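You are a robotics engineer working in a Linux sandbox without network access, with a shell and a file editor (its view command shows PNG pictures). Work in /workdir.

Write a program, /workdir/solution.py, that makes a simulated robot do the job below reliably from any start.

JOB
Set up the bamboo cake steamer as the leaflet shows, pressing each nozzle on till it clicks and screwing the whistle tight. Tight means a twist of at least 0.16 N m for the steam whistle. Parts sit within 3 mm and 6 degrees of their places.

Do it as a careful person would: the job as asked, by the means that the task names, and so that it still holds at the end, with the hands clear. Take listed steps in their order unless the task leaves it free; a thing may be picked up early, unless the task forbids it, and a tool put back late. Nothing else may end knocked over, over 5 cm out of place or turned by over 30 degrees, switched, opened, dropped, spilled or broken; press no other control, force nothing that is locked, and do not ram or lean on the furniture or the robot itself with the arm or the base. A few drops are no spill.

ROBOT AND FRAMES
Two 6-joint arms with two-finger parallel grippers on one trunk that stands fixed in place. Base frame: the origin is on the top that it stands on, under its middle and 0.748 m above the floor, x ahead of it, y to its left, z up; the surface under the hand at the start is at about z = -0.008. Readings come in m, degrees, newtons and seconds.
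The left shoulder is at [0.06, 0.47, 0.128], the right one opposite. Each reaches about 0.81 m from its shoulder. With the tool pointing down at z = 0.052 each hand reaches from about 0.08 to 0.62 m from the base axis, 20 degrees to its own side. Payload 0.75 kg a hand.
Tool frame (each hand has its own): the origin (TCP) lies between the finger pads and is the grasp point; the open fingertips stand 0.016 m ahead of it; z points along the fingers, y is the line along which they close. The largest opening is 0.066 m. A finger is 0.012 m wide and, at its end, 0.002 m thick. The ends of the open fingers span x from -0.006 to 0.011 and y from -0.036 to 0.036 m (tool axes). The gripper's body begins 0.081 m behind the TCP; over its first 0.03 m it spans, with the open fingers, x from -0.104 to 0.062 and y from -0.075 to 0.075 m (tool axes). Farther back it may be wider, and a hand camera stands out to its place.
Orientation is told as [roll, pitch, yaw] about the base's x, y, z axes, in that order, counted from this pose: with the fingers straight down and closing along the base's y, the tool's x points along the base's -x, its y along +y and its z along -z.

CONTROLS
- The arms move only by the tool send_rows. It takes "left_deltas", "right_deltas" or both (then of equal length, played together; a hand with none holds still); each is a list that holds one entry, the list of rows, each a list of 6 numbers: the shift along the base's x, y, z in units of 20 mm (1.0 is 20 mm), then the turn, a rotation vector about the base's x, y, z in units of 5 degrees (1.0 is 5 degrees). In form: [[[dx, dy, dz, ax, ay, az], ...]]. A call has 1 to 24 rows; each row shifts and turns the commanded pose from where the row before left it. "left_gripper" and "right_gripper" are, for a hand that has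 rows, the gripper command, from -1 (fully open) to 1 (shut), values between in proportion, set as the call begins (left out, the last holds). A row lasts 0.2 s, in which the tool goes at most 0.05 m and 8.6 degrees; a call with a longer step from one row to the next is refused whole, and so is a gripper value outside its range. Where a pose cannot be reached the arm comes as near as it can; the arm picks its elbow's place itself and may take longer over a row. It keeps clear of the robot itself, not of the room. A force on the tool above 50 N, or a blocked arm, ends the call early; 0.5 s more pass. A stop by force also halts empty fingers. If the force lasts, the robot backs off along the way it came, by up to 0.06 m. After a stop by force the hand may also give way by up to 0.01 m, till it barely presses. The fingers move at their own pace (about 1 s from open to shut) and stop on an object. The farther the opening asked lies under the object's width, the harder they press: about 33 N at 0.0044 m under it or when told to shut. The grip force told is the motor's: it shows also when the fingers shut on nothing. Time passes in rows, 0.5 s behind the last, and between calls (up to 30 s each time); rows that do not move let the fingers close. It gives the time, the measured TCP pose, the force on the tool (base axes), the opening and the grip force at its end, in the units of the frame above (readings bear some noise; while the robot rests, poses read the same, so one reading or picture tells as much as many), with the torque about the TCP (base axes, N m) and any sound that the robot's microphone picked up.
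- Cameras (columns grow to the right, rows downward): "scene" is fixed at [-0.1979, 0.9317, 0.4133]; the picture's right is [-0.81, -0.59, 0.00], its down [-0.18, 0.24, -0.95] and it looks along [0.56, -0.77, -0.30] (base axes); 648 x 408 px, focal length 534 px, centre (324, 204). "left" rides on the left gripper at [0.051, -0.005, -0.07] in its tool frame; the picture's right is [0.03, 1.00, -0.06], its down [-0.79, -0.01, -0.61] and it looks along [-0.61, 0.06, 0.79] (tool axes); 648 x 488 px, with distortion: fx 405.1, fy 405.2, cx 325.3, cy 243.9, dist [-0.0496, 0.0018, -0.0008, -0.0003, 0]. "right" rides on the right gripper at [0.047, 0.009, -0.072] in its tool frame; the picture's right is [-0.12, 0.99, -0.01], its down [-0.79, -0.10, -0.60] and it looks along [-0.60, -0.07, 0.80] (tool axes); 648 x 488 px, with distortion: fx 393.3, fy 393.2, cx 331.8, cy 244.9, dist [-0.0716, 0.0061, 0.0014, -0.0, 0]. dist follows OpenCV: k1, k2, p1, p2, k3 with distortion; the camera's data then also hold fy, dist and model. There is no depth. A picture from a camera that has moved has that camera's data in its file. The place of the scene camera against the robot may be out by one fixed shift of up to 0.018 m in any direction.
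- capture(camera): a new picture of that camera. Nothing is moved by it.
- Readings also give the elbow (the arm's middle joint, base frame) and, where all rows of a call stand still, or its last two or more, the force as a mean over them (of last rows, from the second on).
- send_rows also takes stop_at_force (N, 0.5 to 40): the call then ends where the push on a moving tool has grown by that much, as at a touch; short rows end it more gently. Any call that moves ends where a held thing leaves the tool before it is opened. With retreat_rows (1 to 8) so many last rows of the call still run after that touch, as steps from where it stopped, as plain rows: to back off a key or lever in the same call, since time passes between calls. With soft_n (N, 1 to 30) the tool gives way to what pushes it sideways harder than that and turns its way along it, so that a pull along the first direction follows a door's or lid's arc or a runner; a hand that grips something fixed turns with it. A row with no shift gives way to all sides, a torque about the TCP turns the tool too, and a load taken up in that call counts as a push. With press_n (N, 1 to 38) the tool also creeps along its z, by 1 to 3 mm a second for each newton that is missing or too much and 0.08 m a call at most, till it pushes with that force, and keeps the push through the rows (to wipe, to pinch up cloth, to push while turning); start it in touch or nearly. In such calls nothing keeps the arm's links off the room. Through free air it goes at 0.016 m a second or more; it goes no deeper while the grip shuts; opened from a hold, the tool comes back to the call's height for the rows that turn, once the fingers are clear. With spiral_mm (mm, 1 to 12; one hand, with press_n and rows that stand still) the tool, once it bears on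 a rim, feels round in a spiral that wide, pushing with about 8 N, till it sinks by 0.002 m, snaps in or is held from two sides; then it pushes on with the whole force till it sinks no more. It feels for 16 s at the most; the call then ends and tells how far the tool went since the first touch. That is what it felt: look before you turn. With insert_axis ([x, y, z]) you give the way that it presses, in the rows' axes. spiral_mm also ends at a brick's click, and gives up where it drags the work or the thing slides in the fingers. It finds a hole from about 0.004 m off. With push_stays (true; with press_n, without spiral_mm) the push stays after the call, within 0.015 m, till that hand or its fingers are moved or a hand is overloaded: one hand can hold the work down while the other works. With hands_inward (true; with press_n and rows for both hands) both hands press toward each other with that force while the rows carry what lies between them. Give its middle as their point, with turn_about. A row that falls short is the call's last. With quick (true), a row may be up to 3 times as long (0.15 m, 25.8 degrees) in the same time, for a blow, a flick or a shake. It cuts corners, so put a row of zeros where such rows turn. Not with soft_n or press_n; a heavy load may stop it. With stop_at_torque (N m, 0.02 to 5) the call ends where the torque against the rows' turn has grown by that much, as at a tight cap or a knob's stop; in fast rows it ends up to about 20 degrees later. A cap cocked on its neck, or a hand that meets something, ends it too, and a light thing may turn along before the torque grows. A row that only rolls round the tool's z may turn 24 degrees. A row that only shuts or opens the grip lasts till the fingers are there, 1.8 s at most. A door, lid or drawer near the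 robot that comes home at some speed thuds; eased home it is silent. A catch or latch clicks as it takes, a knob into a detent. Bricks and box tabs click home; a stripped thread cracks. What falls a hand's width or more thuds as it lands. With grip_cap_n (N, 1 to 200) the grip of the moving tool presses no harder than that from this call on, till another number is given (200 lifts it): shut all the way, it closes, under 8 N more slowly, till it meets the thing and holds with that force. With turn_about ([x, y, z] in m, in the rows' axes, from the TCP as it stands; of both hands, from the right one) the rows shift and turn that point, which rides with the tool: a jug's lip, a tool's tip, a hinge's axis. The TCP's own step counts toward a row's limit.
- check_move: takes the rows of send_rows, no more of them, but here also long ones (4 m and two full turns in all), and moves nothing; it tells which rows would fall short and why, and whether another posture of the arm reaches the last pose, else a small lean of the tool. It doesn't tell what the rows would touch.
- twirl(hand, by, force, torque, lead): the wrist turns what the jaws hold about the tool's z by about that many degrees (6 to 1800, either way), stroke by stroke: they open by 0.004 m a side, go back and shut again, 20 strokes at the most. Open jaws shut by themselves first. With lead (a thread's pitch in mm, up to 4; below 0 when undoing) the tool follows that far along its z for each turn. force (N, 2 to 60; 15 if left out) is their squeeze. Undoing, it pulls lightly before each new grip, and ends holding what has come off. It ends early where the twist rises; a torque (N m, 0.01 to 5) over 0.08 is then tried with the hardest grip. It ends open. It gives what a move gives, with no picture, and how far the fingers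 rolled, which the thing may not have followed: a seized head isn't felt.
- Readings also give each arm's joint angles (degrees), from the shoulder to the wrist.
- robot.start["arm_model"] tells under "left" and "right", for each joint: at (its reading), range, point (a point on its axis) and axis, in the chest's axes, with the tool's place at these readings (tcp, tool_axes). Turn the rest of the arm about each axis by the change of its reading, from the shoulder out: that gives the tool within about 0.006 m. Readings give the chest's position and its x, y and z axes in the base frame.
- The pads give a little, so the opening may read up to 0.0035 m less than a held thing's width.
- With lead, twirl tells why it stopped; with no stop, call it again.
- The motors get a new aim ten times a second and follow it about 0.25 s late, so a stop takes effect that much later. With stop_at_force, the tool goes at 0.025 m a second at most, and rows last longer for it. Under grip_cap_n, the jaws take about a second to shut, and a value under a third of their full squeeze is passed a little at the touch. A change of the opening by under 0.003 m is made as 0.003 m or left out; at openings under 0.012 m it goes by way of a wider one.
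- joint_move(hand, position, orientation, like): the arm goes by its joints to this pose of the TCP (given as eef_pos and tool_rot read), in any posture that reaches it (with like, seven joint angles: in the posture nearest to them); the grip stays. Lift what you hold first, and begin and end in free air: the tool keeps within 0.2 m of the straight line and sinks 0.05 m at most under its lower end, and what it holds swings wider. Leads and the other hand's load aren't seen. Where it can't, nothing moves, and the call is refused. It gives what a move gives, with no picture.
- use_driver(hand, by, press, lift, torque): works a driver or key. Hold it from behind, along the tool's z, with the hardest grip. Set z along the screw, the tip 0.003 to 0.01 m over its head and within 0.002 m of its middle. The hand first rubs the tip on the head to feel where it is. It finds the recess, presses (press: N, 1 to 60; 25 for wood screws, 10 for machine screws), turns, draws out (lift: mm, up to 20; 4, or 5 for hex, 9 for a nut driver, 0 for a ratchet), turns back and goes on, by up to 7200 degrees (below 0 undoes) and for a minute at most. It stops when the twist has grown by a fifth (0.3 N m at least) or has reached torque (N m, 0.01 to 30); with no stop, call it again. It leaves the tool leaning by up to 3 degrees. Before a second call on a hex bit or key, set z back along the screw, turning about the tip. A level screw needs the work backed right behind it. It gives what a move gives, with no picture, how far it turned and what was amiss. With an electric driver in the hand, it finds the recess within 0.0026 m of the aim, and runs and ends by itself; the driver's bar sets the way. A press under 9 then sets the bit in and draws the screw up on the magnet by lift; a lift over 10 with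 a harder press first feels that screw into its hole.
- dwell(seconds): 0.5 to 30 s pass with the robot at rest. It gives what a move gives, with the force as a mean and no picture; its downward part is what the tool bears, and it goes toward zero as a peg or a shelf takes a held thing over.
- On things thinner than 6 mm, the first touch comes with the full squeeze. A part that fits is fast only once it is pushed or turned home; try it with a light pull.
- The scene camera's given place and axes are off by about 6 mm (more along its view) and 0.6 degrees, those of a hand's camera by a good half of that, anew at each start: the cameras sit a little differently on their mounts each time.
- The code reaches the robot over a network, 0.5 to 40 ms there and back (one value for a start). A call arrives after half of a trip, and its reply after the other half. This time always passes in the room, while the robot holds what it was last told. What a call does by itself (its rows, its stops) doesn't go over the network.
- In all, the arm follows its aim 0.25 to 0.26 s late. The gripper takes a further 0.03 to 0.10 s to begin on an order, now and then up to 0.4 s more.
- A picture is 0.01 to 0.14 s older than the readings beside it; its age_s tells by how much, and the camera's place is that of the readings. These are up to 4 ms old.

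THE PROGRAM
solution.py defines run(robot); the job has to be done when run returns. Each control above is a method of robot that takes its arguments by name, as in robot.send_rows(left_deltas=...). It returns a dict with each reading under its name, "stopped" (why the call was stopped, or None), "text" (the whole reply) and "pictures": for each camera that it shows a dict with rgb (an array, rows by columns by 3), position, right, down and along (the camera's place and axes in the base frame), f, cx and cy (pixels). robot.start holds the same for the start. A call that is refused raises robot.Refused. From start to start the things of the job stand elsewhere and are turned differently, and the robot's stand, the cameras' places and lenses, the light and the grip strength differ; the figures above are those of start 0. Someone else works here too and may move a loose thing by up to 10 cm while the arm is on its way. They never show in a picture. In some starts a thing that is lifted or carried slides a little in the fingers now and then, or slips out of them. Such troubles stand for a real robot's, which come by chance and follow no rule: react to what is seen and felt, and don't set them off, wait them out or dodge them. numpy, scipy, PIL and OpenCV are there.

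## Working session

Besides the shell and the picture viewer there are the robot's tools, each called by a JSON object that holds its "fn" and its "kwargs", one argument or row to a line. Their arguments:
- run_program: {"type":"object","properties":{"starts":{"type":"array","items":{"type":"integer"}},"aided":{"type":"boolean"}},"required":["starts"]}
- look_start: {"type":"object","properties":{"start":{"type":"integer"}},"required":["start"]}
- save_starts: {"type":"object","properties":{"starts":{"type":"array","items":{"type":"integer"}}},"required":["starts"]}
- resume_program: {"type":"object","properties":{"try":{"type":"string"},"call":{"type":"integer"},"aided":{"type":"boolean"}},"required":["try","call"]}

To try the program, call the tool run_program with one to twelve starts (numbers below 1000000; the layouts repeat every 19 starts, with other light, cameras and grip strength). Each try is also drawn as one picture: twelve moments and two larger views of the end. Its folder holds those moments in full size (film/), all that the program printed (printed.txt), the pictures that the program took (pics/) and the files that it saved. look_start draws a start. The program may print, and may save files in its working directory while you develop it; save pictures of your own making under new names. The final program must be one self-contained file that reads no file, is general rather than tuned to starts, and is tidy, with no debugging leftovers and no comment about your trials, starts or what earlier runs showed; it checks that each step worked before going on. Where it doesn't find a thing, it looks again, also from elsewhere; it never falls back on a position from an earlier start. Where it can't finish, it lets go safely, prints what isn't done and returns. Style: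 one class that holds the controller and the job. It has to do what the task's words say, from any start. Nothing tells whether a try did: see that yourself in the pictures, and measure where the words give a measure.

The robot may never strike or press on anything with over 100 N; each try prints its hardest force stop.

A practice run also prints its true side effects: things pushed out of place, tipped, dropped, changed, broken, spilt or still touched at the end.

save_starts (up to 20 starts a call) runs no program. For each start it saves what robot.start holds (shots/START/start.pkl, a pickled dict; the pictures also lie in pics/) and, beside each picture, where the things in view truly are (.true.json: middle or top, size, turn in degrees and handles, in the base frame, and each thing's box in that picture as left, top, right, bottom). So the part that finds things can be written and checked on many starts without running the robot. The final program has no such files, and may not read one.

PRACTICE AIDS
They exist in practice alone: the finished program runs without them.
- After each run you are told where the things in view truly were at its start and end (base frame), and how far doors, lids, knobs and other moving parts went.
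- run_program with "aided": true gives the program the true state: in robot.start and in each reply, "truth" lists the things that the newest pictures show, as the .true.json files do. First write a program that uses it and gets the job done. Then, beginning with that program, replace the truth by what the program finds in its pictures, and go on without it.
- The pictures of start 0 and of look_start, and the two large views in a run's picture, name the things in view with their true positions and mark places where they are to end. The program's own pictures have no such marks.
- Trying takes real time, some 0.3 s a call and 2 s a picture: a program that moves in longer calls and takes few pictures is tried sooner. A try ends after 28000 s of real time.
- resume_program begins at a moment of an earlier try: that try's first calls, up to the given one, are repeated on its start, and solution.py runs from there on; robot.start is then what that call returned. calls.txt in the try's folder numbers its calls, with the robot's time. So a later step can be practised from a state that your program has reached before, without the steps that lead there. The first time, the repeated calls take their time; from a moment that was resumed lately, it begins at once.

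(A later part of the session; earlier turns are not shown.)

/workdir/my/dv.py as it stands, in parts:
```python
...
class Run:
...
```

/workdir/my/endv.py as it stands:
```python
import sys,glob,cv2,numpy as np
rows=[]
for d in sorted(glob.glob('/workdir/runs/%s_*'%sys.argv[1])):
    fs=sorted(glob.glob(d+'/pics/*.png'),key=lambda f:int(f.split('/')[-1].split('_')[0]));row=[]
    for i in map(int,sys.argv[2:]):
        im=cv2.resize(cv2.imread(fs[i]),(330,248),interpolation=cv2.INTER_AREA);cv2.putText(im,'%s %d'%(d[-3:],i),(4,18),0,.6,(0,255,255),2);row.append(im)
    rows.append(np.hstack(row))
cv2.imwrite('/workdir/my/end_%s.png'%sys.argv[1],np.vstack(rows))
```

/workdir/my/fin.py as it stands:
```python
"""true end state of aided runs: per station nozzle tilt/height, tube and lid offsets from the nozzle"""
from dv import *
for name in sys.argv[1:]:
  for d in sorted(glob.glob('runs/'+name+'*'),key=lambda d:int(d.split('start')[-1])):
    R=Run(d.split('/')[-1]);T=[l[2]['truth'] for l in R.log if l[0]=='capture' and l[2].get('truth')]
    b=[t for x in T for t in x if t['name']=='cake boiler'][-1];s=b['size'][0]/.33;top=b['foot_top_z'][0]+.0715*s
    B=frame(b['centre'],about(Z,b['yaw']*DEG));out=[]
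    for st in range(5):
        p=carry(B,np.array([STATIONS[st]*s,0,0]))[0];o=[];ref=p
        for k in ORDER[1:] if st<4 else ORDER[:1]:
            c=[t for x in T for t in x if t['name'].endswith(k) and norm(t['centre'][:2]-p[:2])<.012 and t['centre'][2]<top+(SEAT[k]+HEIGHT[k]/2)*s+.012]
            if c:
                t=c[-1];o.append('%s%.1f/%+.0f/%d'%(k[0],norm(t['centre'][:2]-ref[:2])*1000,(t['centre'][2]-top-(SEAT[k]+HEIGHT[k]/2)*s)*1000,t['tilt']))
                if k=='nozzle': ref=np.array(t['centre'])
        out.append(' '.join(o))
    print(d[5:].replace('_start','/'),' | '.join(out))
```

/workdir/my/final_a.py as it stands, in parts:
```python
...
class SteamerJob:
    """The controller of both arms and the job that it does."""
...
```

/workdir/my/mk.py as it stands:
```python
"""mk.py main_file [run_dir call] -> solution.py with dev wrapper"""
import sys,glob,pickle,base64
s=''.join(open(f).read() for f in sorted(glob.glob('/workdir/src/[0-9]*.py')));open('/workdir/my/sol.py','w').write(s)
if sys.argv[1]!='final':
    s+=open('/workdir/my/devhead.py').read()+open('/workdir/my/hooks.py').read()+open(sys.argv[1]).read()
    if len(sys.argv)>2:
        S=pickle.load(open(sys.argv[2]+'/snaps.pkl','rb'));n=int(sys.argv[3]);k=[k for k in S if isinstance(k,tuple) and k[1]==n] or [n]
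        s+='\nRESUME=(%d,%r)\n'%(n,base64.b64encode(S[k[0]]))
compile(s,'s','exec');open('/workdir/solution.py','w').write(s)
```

```bash
cd /workdir; python my/mk.py final; cmp solution.py my/final_a.py && echo restored; cd my; cat > t31.py <<'E'
from dv import *
for d in sorted(glob.glob('/workdir/runs/045*'))+['/workdir/runs/041_start370','/workdir/runs/042_start367']:
    R=Run(d.split('/')[-1]);J=SteamerJob(Record(start=None));print(d);prev={};
    for i,(n,k,r,dd) in enumerate(R.log):
        if n!='send_rows': continue
        h='left' if 'left_deltas' in k else 'right'
        if r.get('stopped'): print(' stop',i,r['stopped'],r.get('heard'),dd['stack'])
        if i+1<len(R.log) and R.log[i+1][0]=='dwell':
            print(' ',h,i,' > '.join('%.1fmm %.0fN z%.0f %s'%(l[2][h+'_gripper_width']*1000,l[2][h+'_finger_force'],l[2][h+'_eef_pos'][2]*1000,l[2].get('heard') or '') for l in R.log[i-2:i+2] if h+'_eef_pos' in l[2]),str(dd['stack'])[-60:])
E
python t31.py; cd ..; python my/fin.py 045
```

```text
restored
/workdir/runs/045_start701
/workdir/runs/045_start718
/workdir/runs/041_start370
 stop 85 stopped in row 19 (right hand): the held thing left the tool; the commanded pose is now the measured one None ['assemble', '<genexpr>', 'persist', 'advance', 'supply', 'put_down', 'bring', 'travel', 'move', 'send']
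 stop 114 stopped in row 7 (right hand): the held thing left the tool; the commanded pose is now the measured one None ['assemble', '<genexpr>', 'persist', 'advance', 'supply', 'pick', 'glide', 'move', 'send']
/workdir/runs/042_start367
 stop 67 stopped in row 6 (right hand): the held thing left the tool; the commanded pose is now the measured one None ['assemble', '<genexpr>', 'persist', 'advance', 'supply', 'put_down', 'bring', 'travel', 'move', 'send']
045/701 t1.3/+0/0 s1.2/-0/0 l1.2/-1/0 | n0.6/+0/0 t1.0/+0/0 s1.4/-0/0 l0.0/-1/0 | n0.5/+0/0 t1.4/+0/0 s1.0/-0/0 l1.0/-1/0 | n0.3/+0/0 t0.0/+0/0 s0.0/-0/0 l0.0/-1/0 | 
045/718 n0.3/+1/0 t0.0/+1/0 s1.0/+0/0 l0.0/+0/0 | n0.5/+1/0 t1.0/+1/0 s1.0/+0/0 l1.4/+0/0 | n0.4/+1/0 t1.0/+1/0 s0.0/+0/0 l0.0/+0/0 | n0.4/+1/0 t1.0/+1/0 s1.0/+0/0 l2.0/+0/0 | 
```

```bash
cd /workdir; cmp solution.py my/final_a.py && cmp solution.py runs/044_start718/solution.py && echo "final in place"; cat > my/strv.py <<'E'
import glob,cv2,json,numpy as np
tiles=[]
for d in sorted(glob.glob('/workdir/runs/04[34]_*')):
    fs=sorted(glob.glob(d+'/pics/*.png'),key=lambda f:int(f.split('/')[-1].split('_')[0]))[-48:-4];c=[]
    for k,f in enumerate(fs):
        j=json.load(open(f[:-3]+'json'));im=cv2.imread(f)
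        if j['position'][2]>.22:
            dark=im[300:420,200:450].max(-1)<55;c.append((dark.mean(),k,im,f))
    for _,k,im,f in sorted(sorted(c,key=lambda t:-t[0])[:8],key=lambda t:t[1])[1::2]:
        t=cv2.resize(im[20:300,190:470],(205,205),interpolation=cv2.INTER_AREA);cv2.putText(t,d[-3:]+' '+f.split('/')[-1][:3],(4,16),0,.55,(0,255,255),2);tiles.append(t)
cv2.imwrite('/workdir/my/strainers.png',np.vstack([np.hstack(tiles[k:k+8]) for k in range(0,len(tiles),8)]))
E
python my/strv.py
```

```text
final in place
```

View /workdir/my/strainers.png

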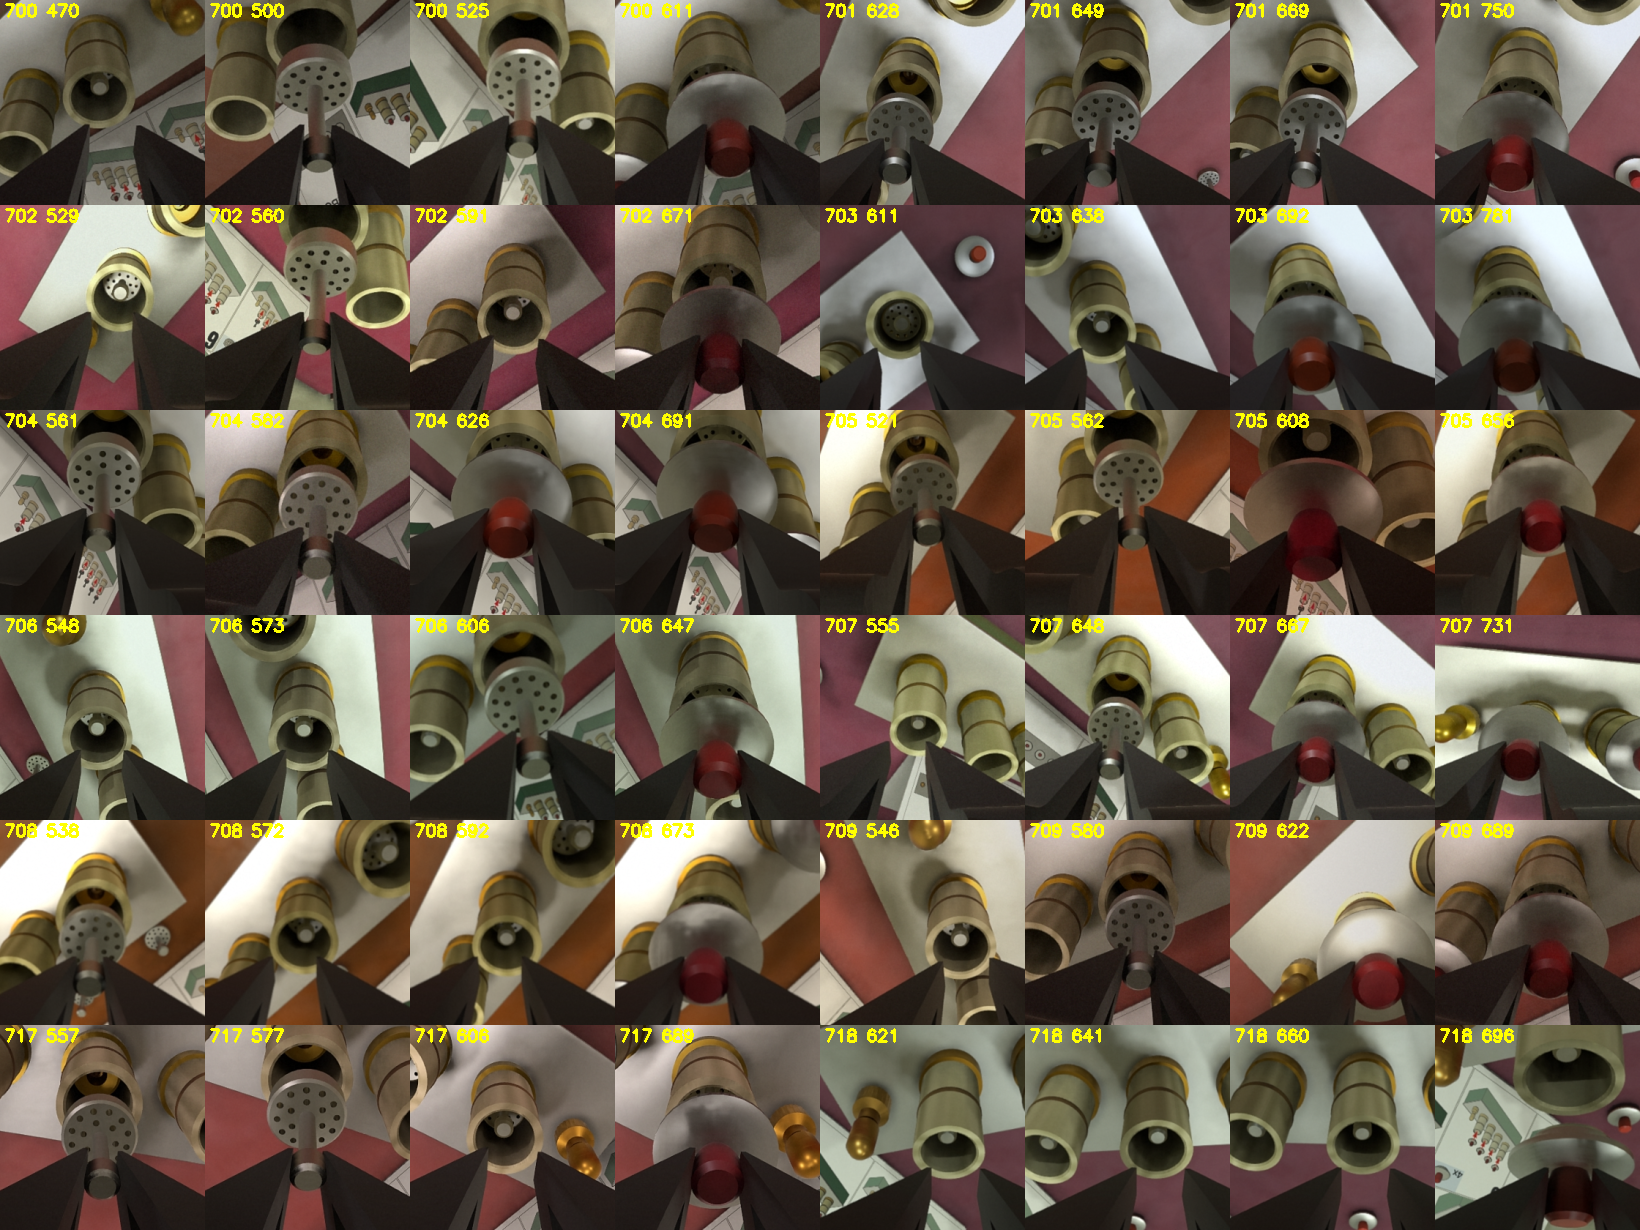

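```bash
cd /workdir; cat > my/strv.py <<'E'
import glob,cv2,json,numpy as np
tiles=[]
num=lambda f:int(f.split('/')[-1].split('_')[0]);pos=lambda f:np.array(json.load(open(f[:-3]+'json'))['position'])
for d in sorted(glob.glob('/workdir/runs/04[34]_*')):
    fs=sorted(glob.glob(d+'/pics/*.png'),key=num)[:-4]
    c=[b for a,b in zip(fs,fs[1:]) if a[-8:]==b[-8:] and pos(a)[2]>.2 and pos(b)[2]>.2 and np.linalg.norm(pos(a)-pos(b))<.08 and num(b)-num(a)>=7]
    for f in c[-8:-4]:
        t=cv2.resize(cv2.imread(f)[20:300,190:470],(205,205),interpolation=cv2.INTER_AREA);cv2.putText(t,'%s %d'%(d[-3:],num(f)),(4,16),0,.55,(0,255,255),2);tiles.append(t)
cv2.imwrite('/workdir/my/strainers2.png',np.vstack([np.hstack(tiles[k:k+8]) for k in range(0,len(tiles),8)]))
E
python my/strv.py; python my/endv.py 044 -4 -3 -2 -1
```

```text
(no output)
```

View /workdir/my/strainers2.png

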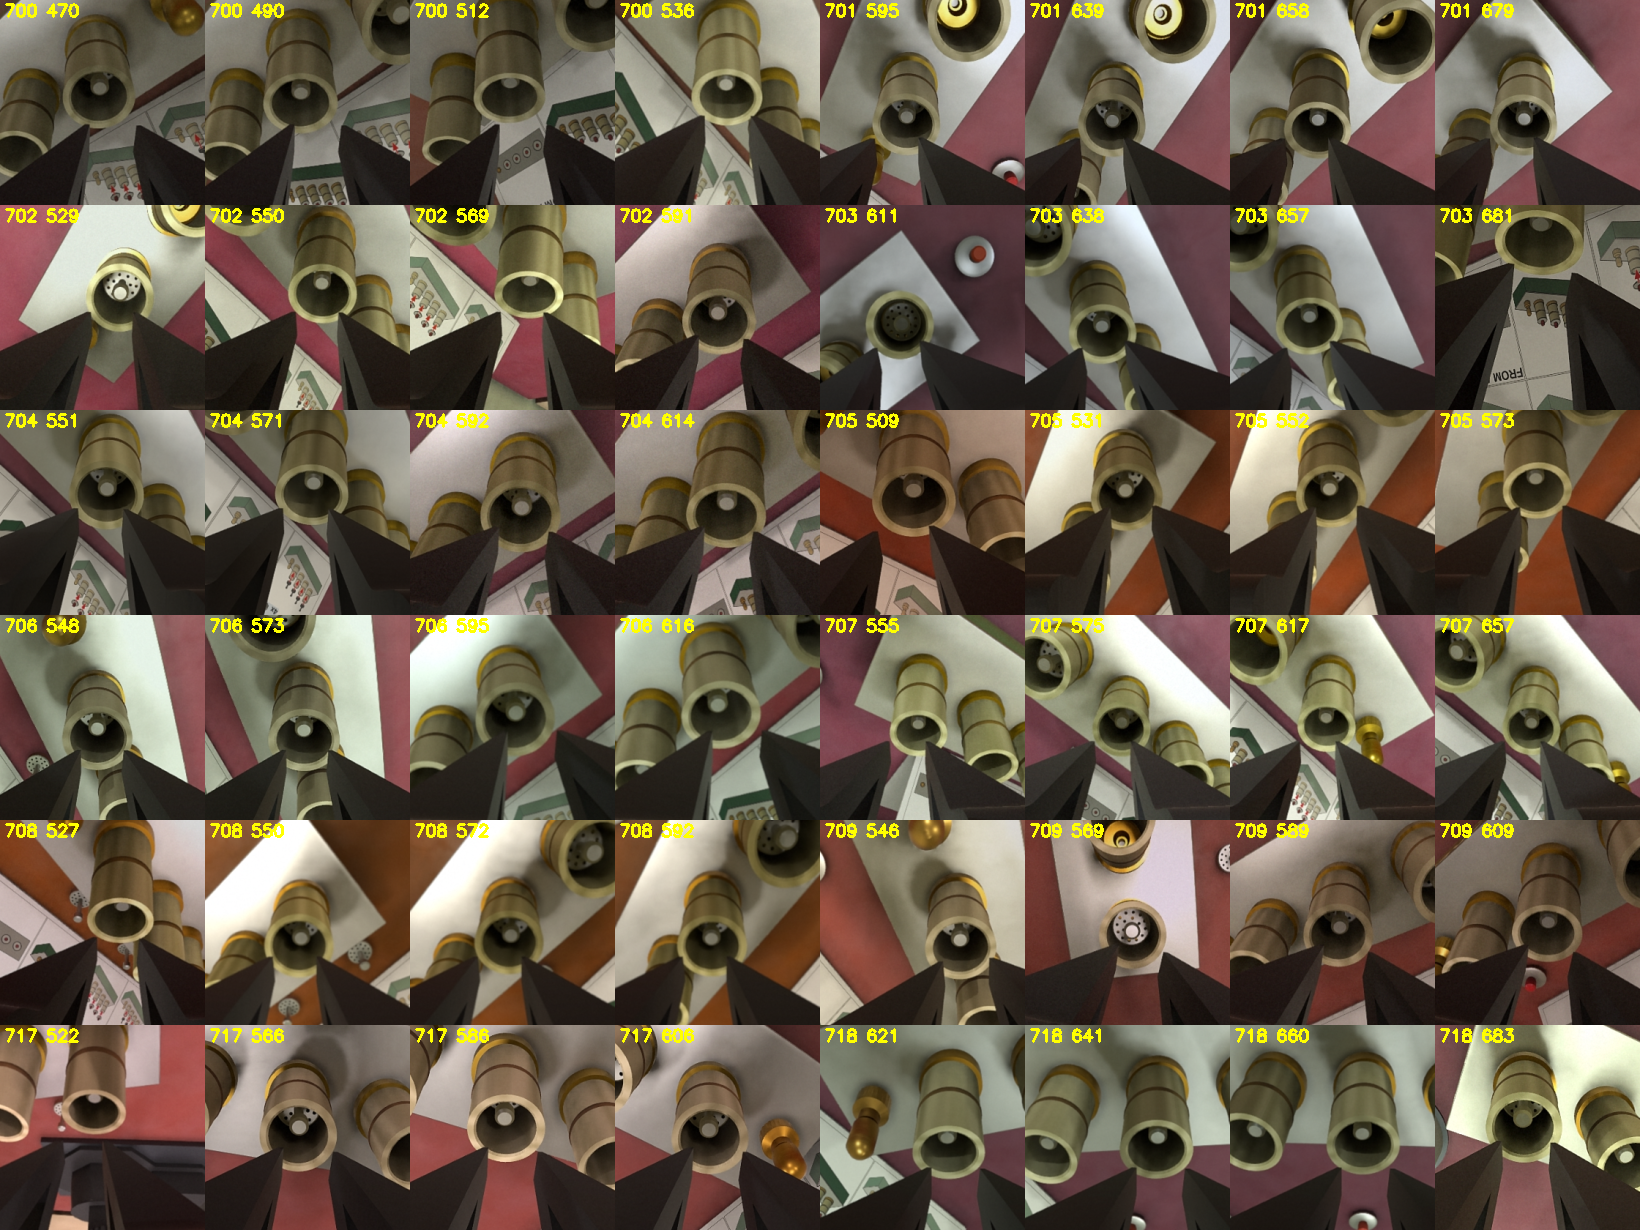

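View /workdir/my/end_044.png

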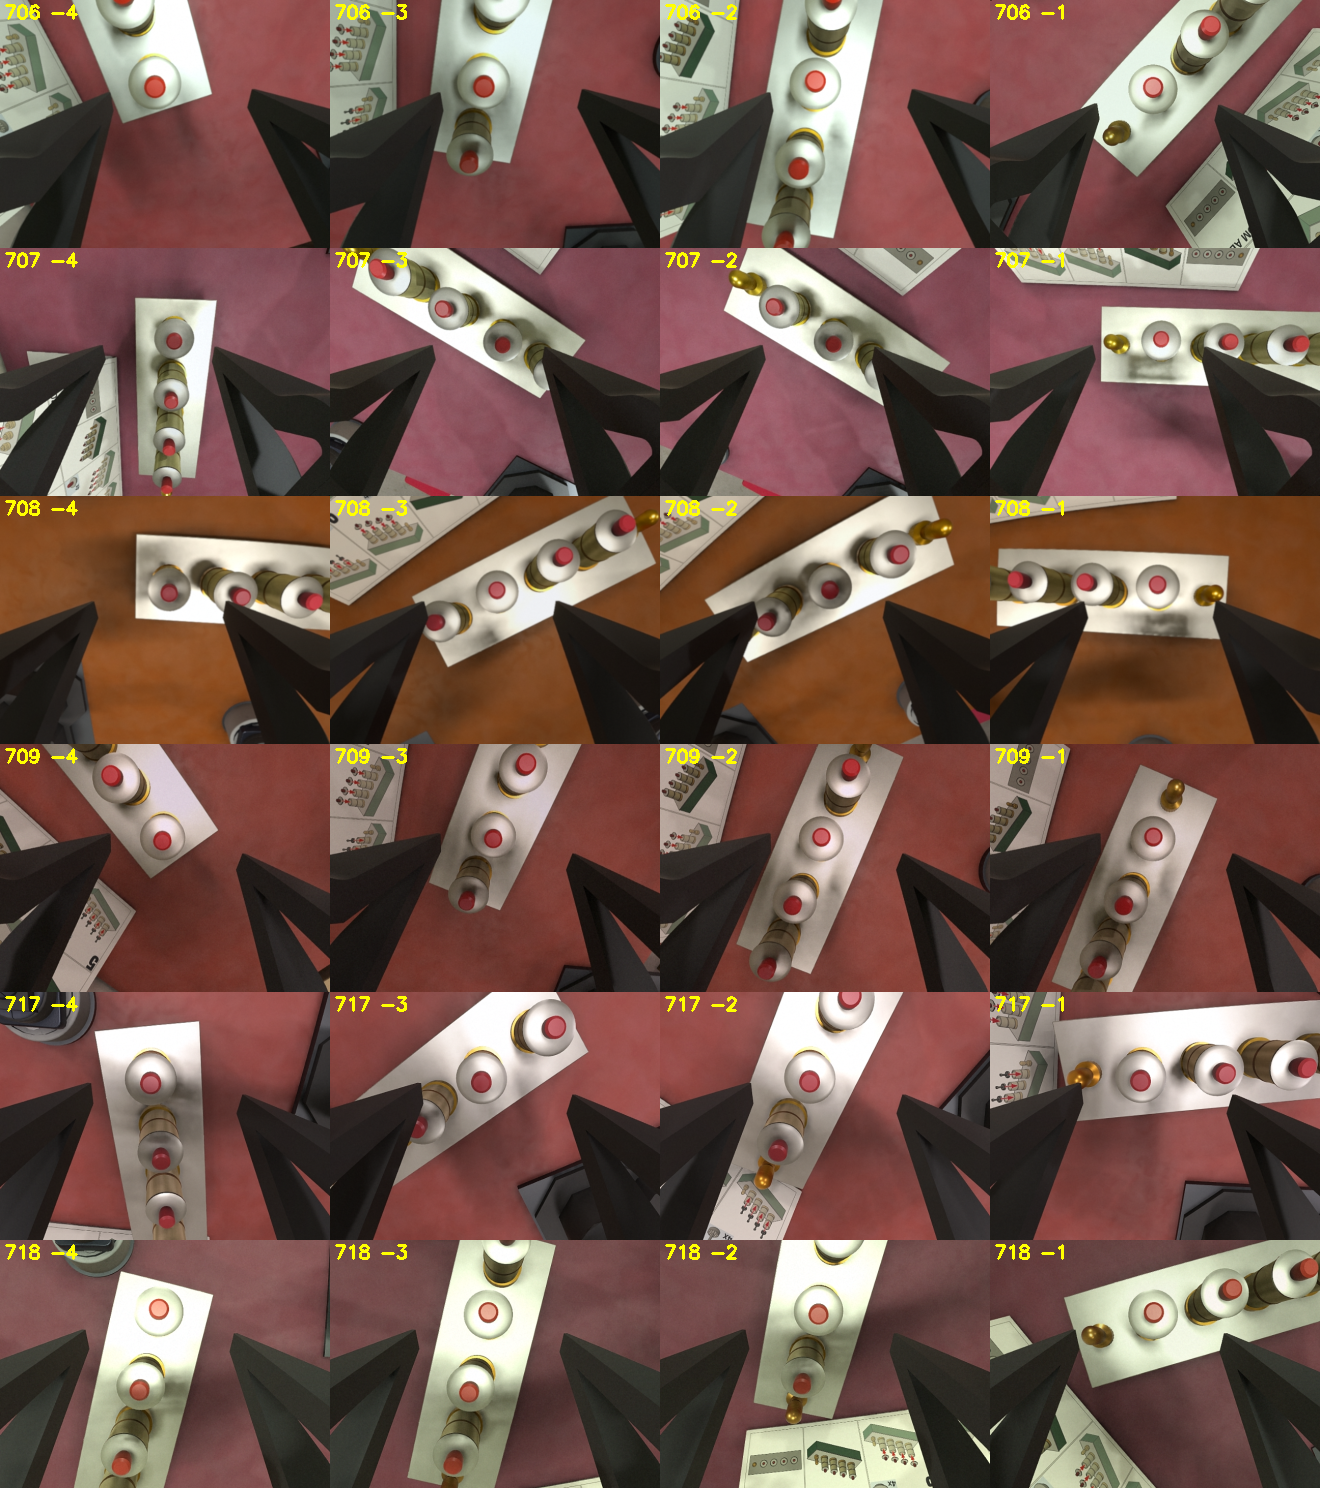

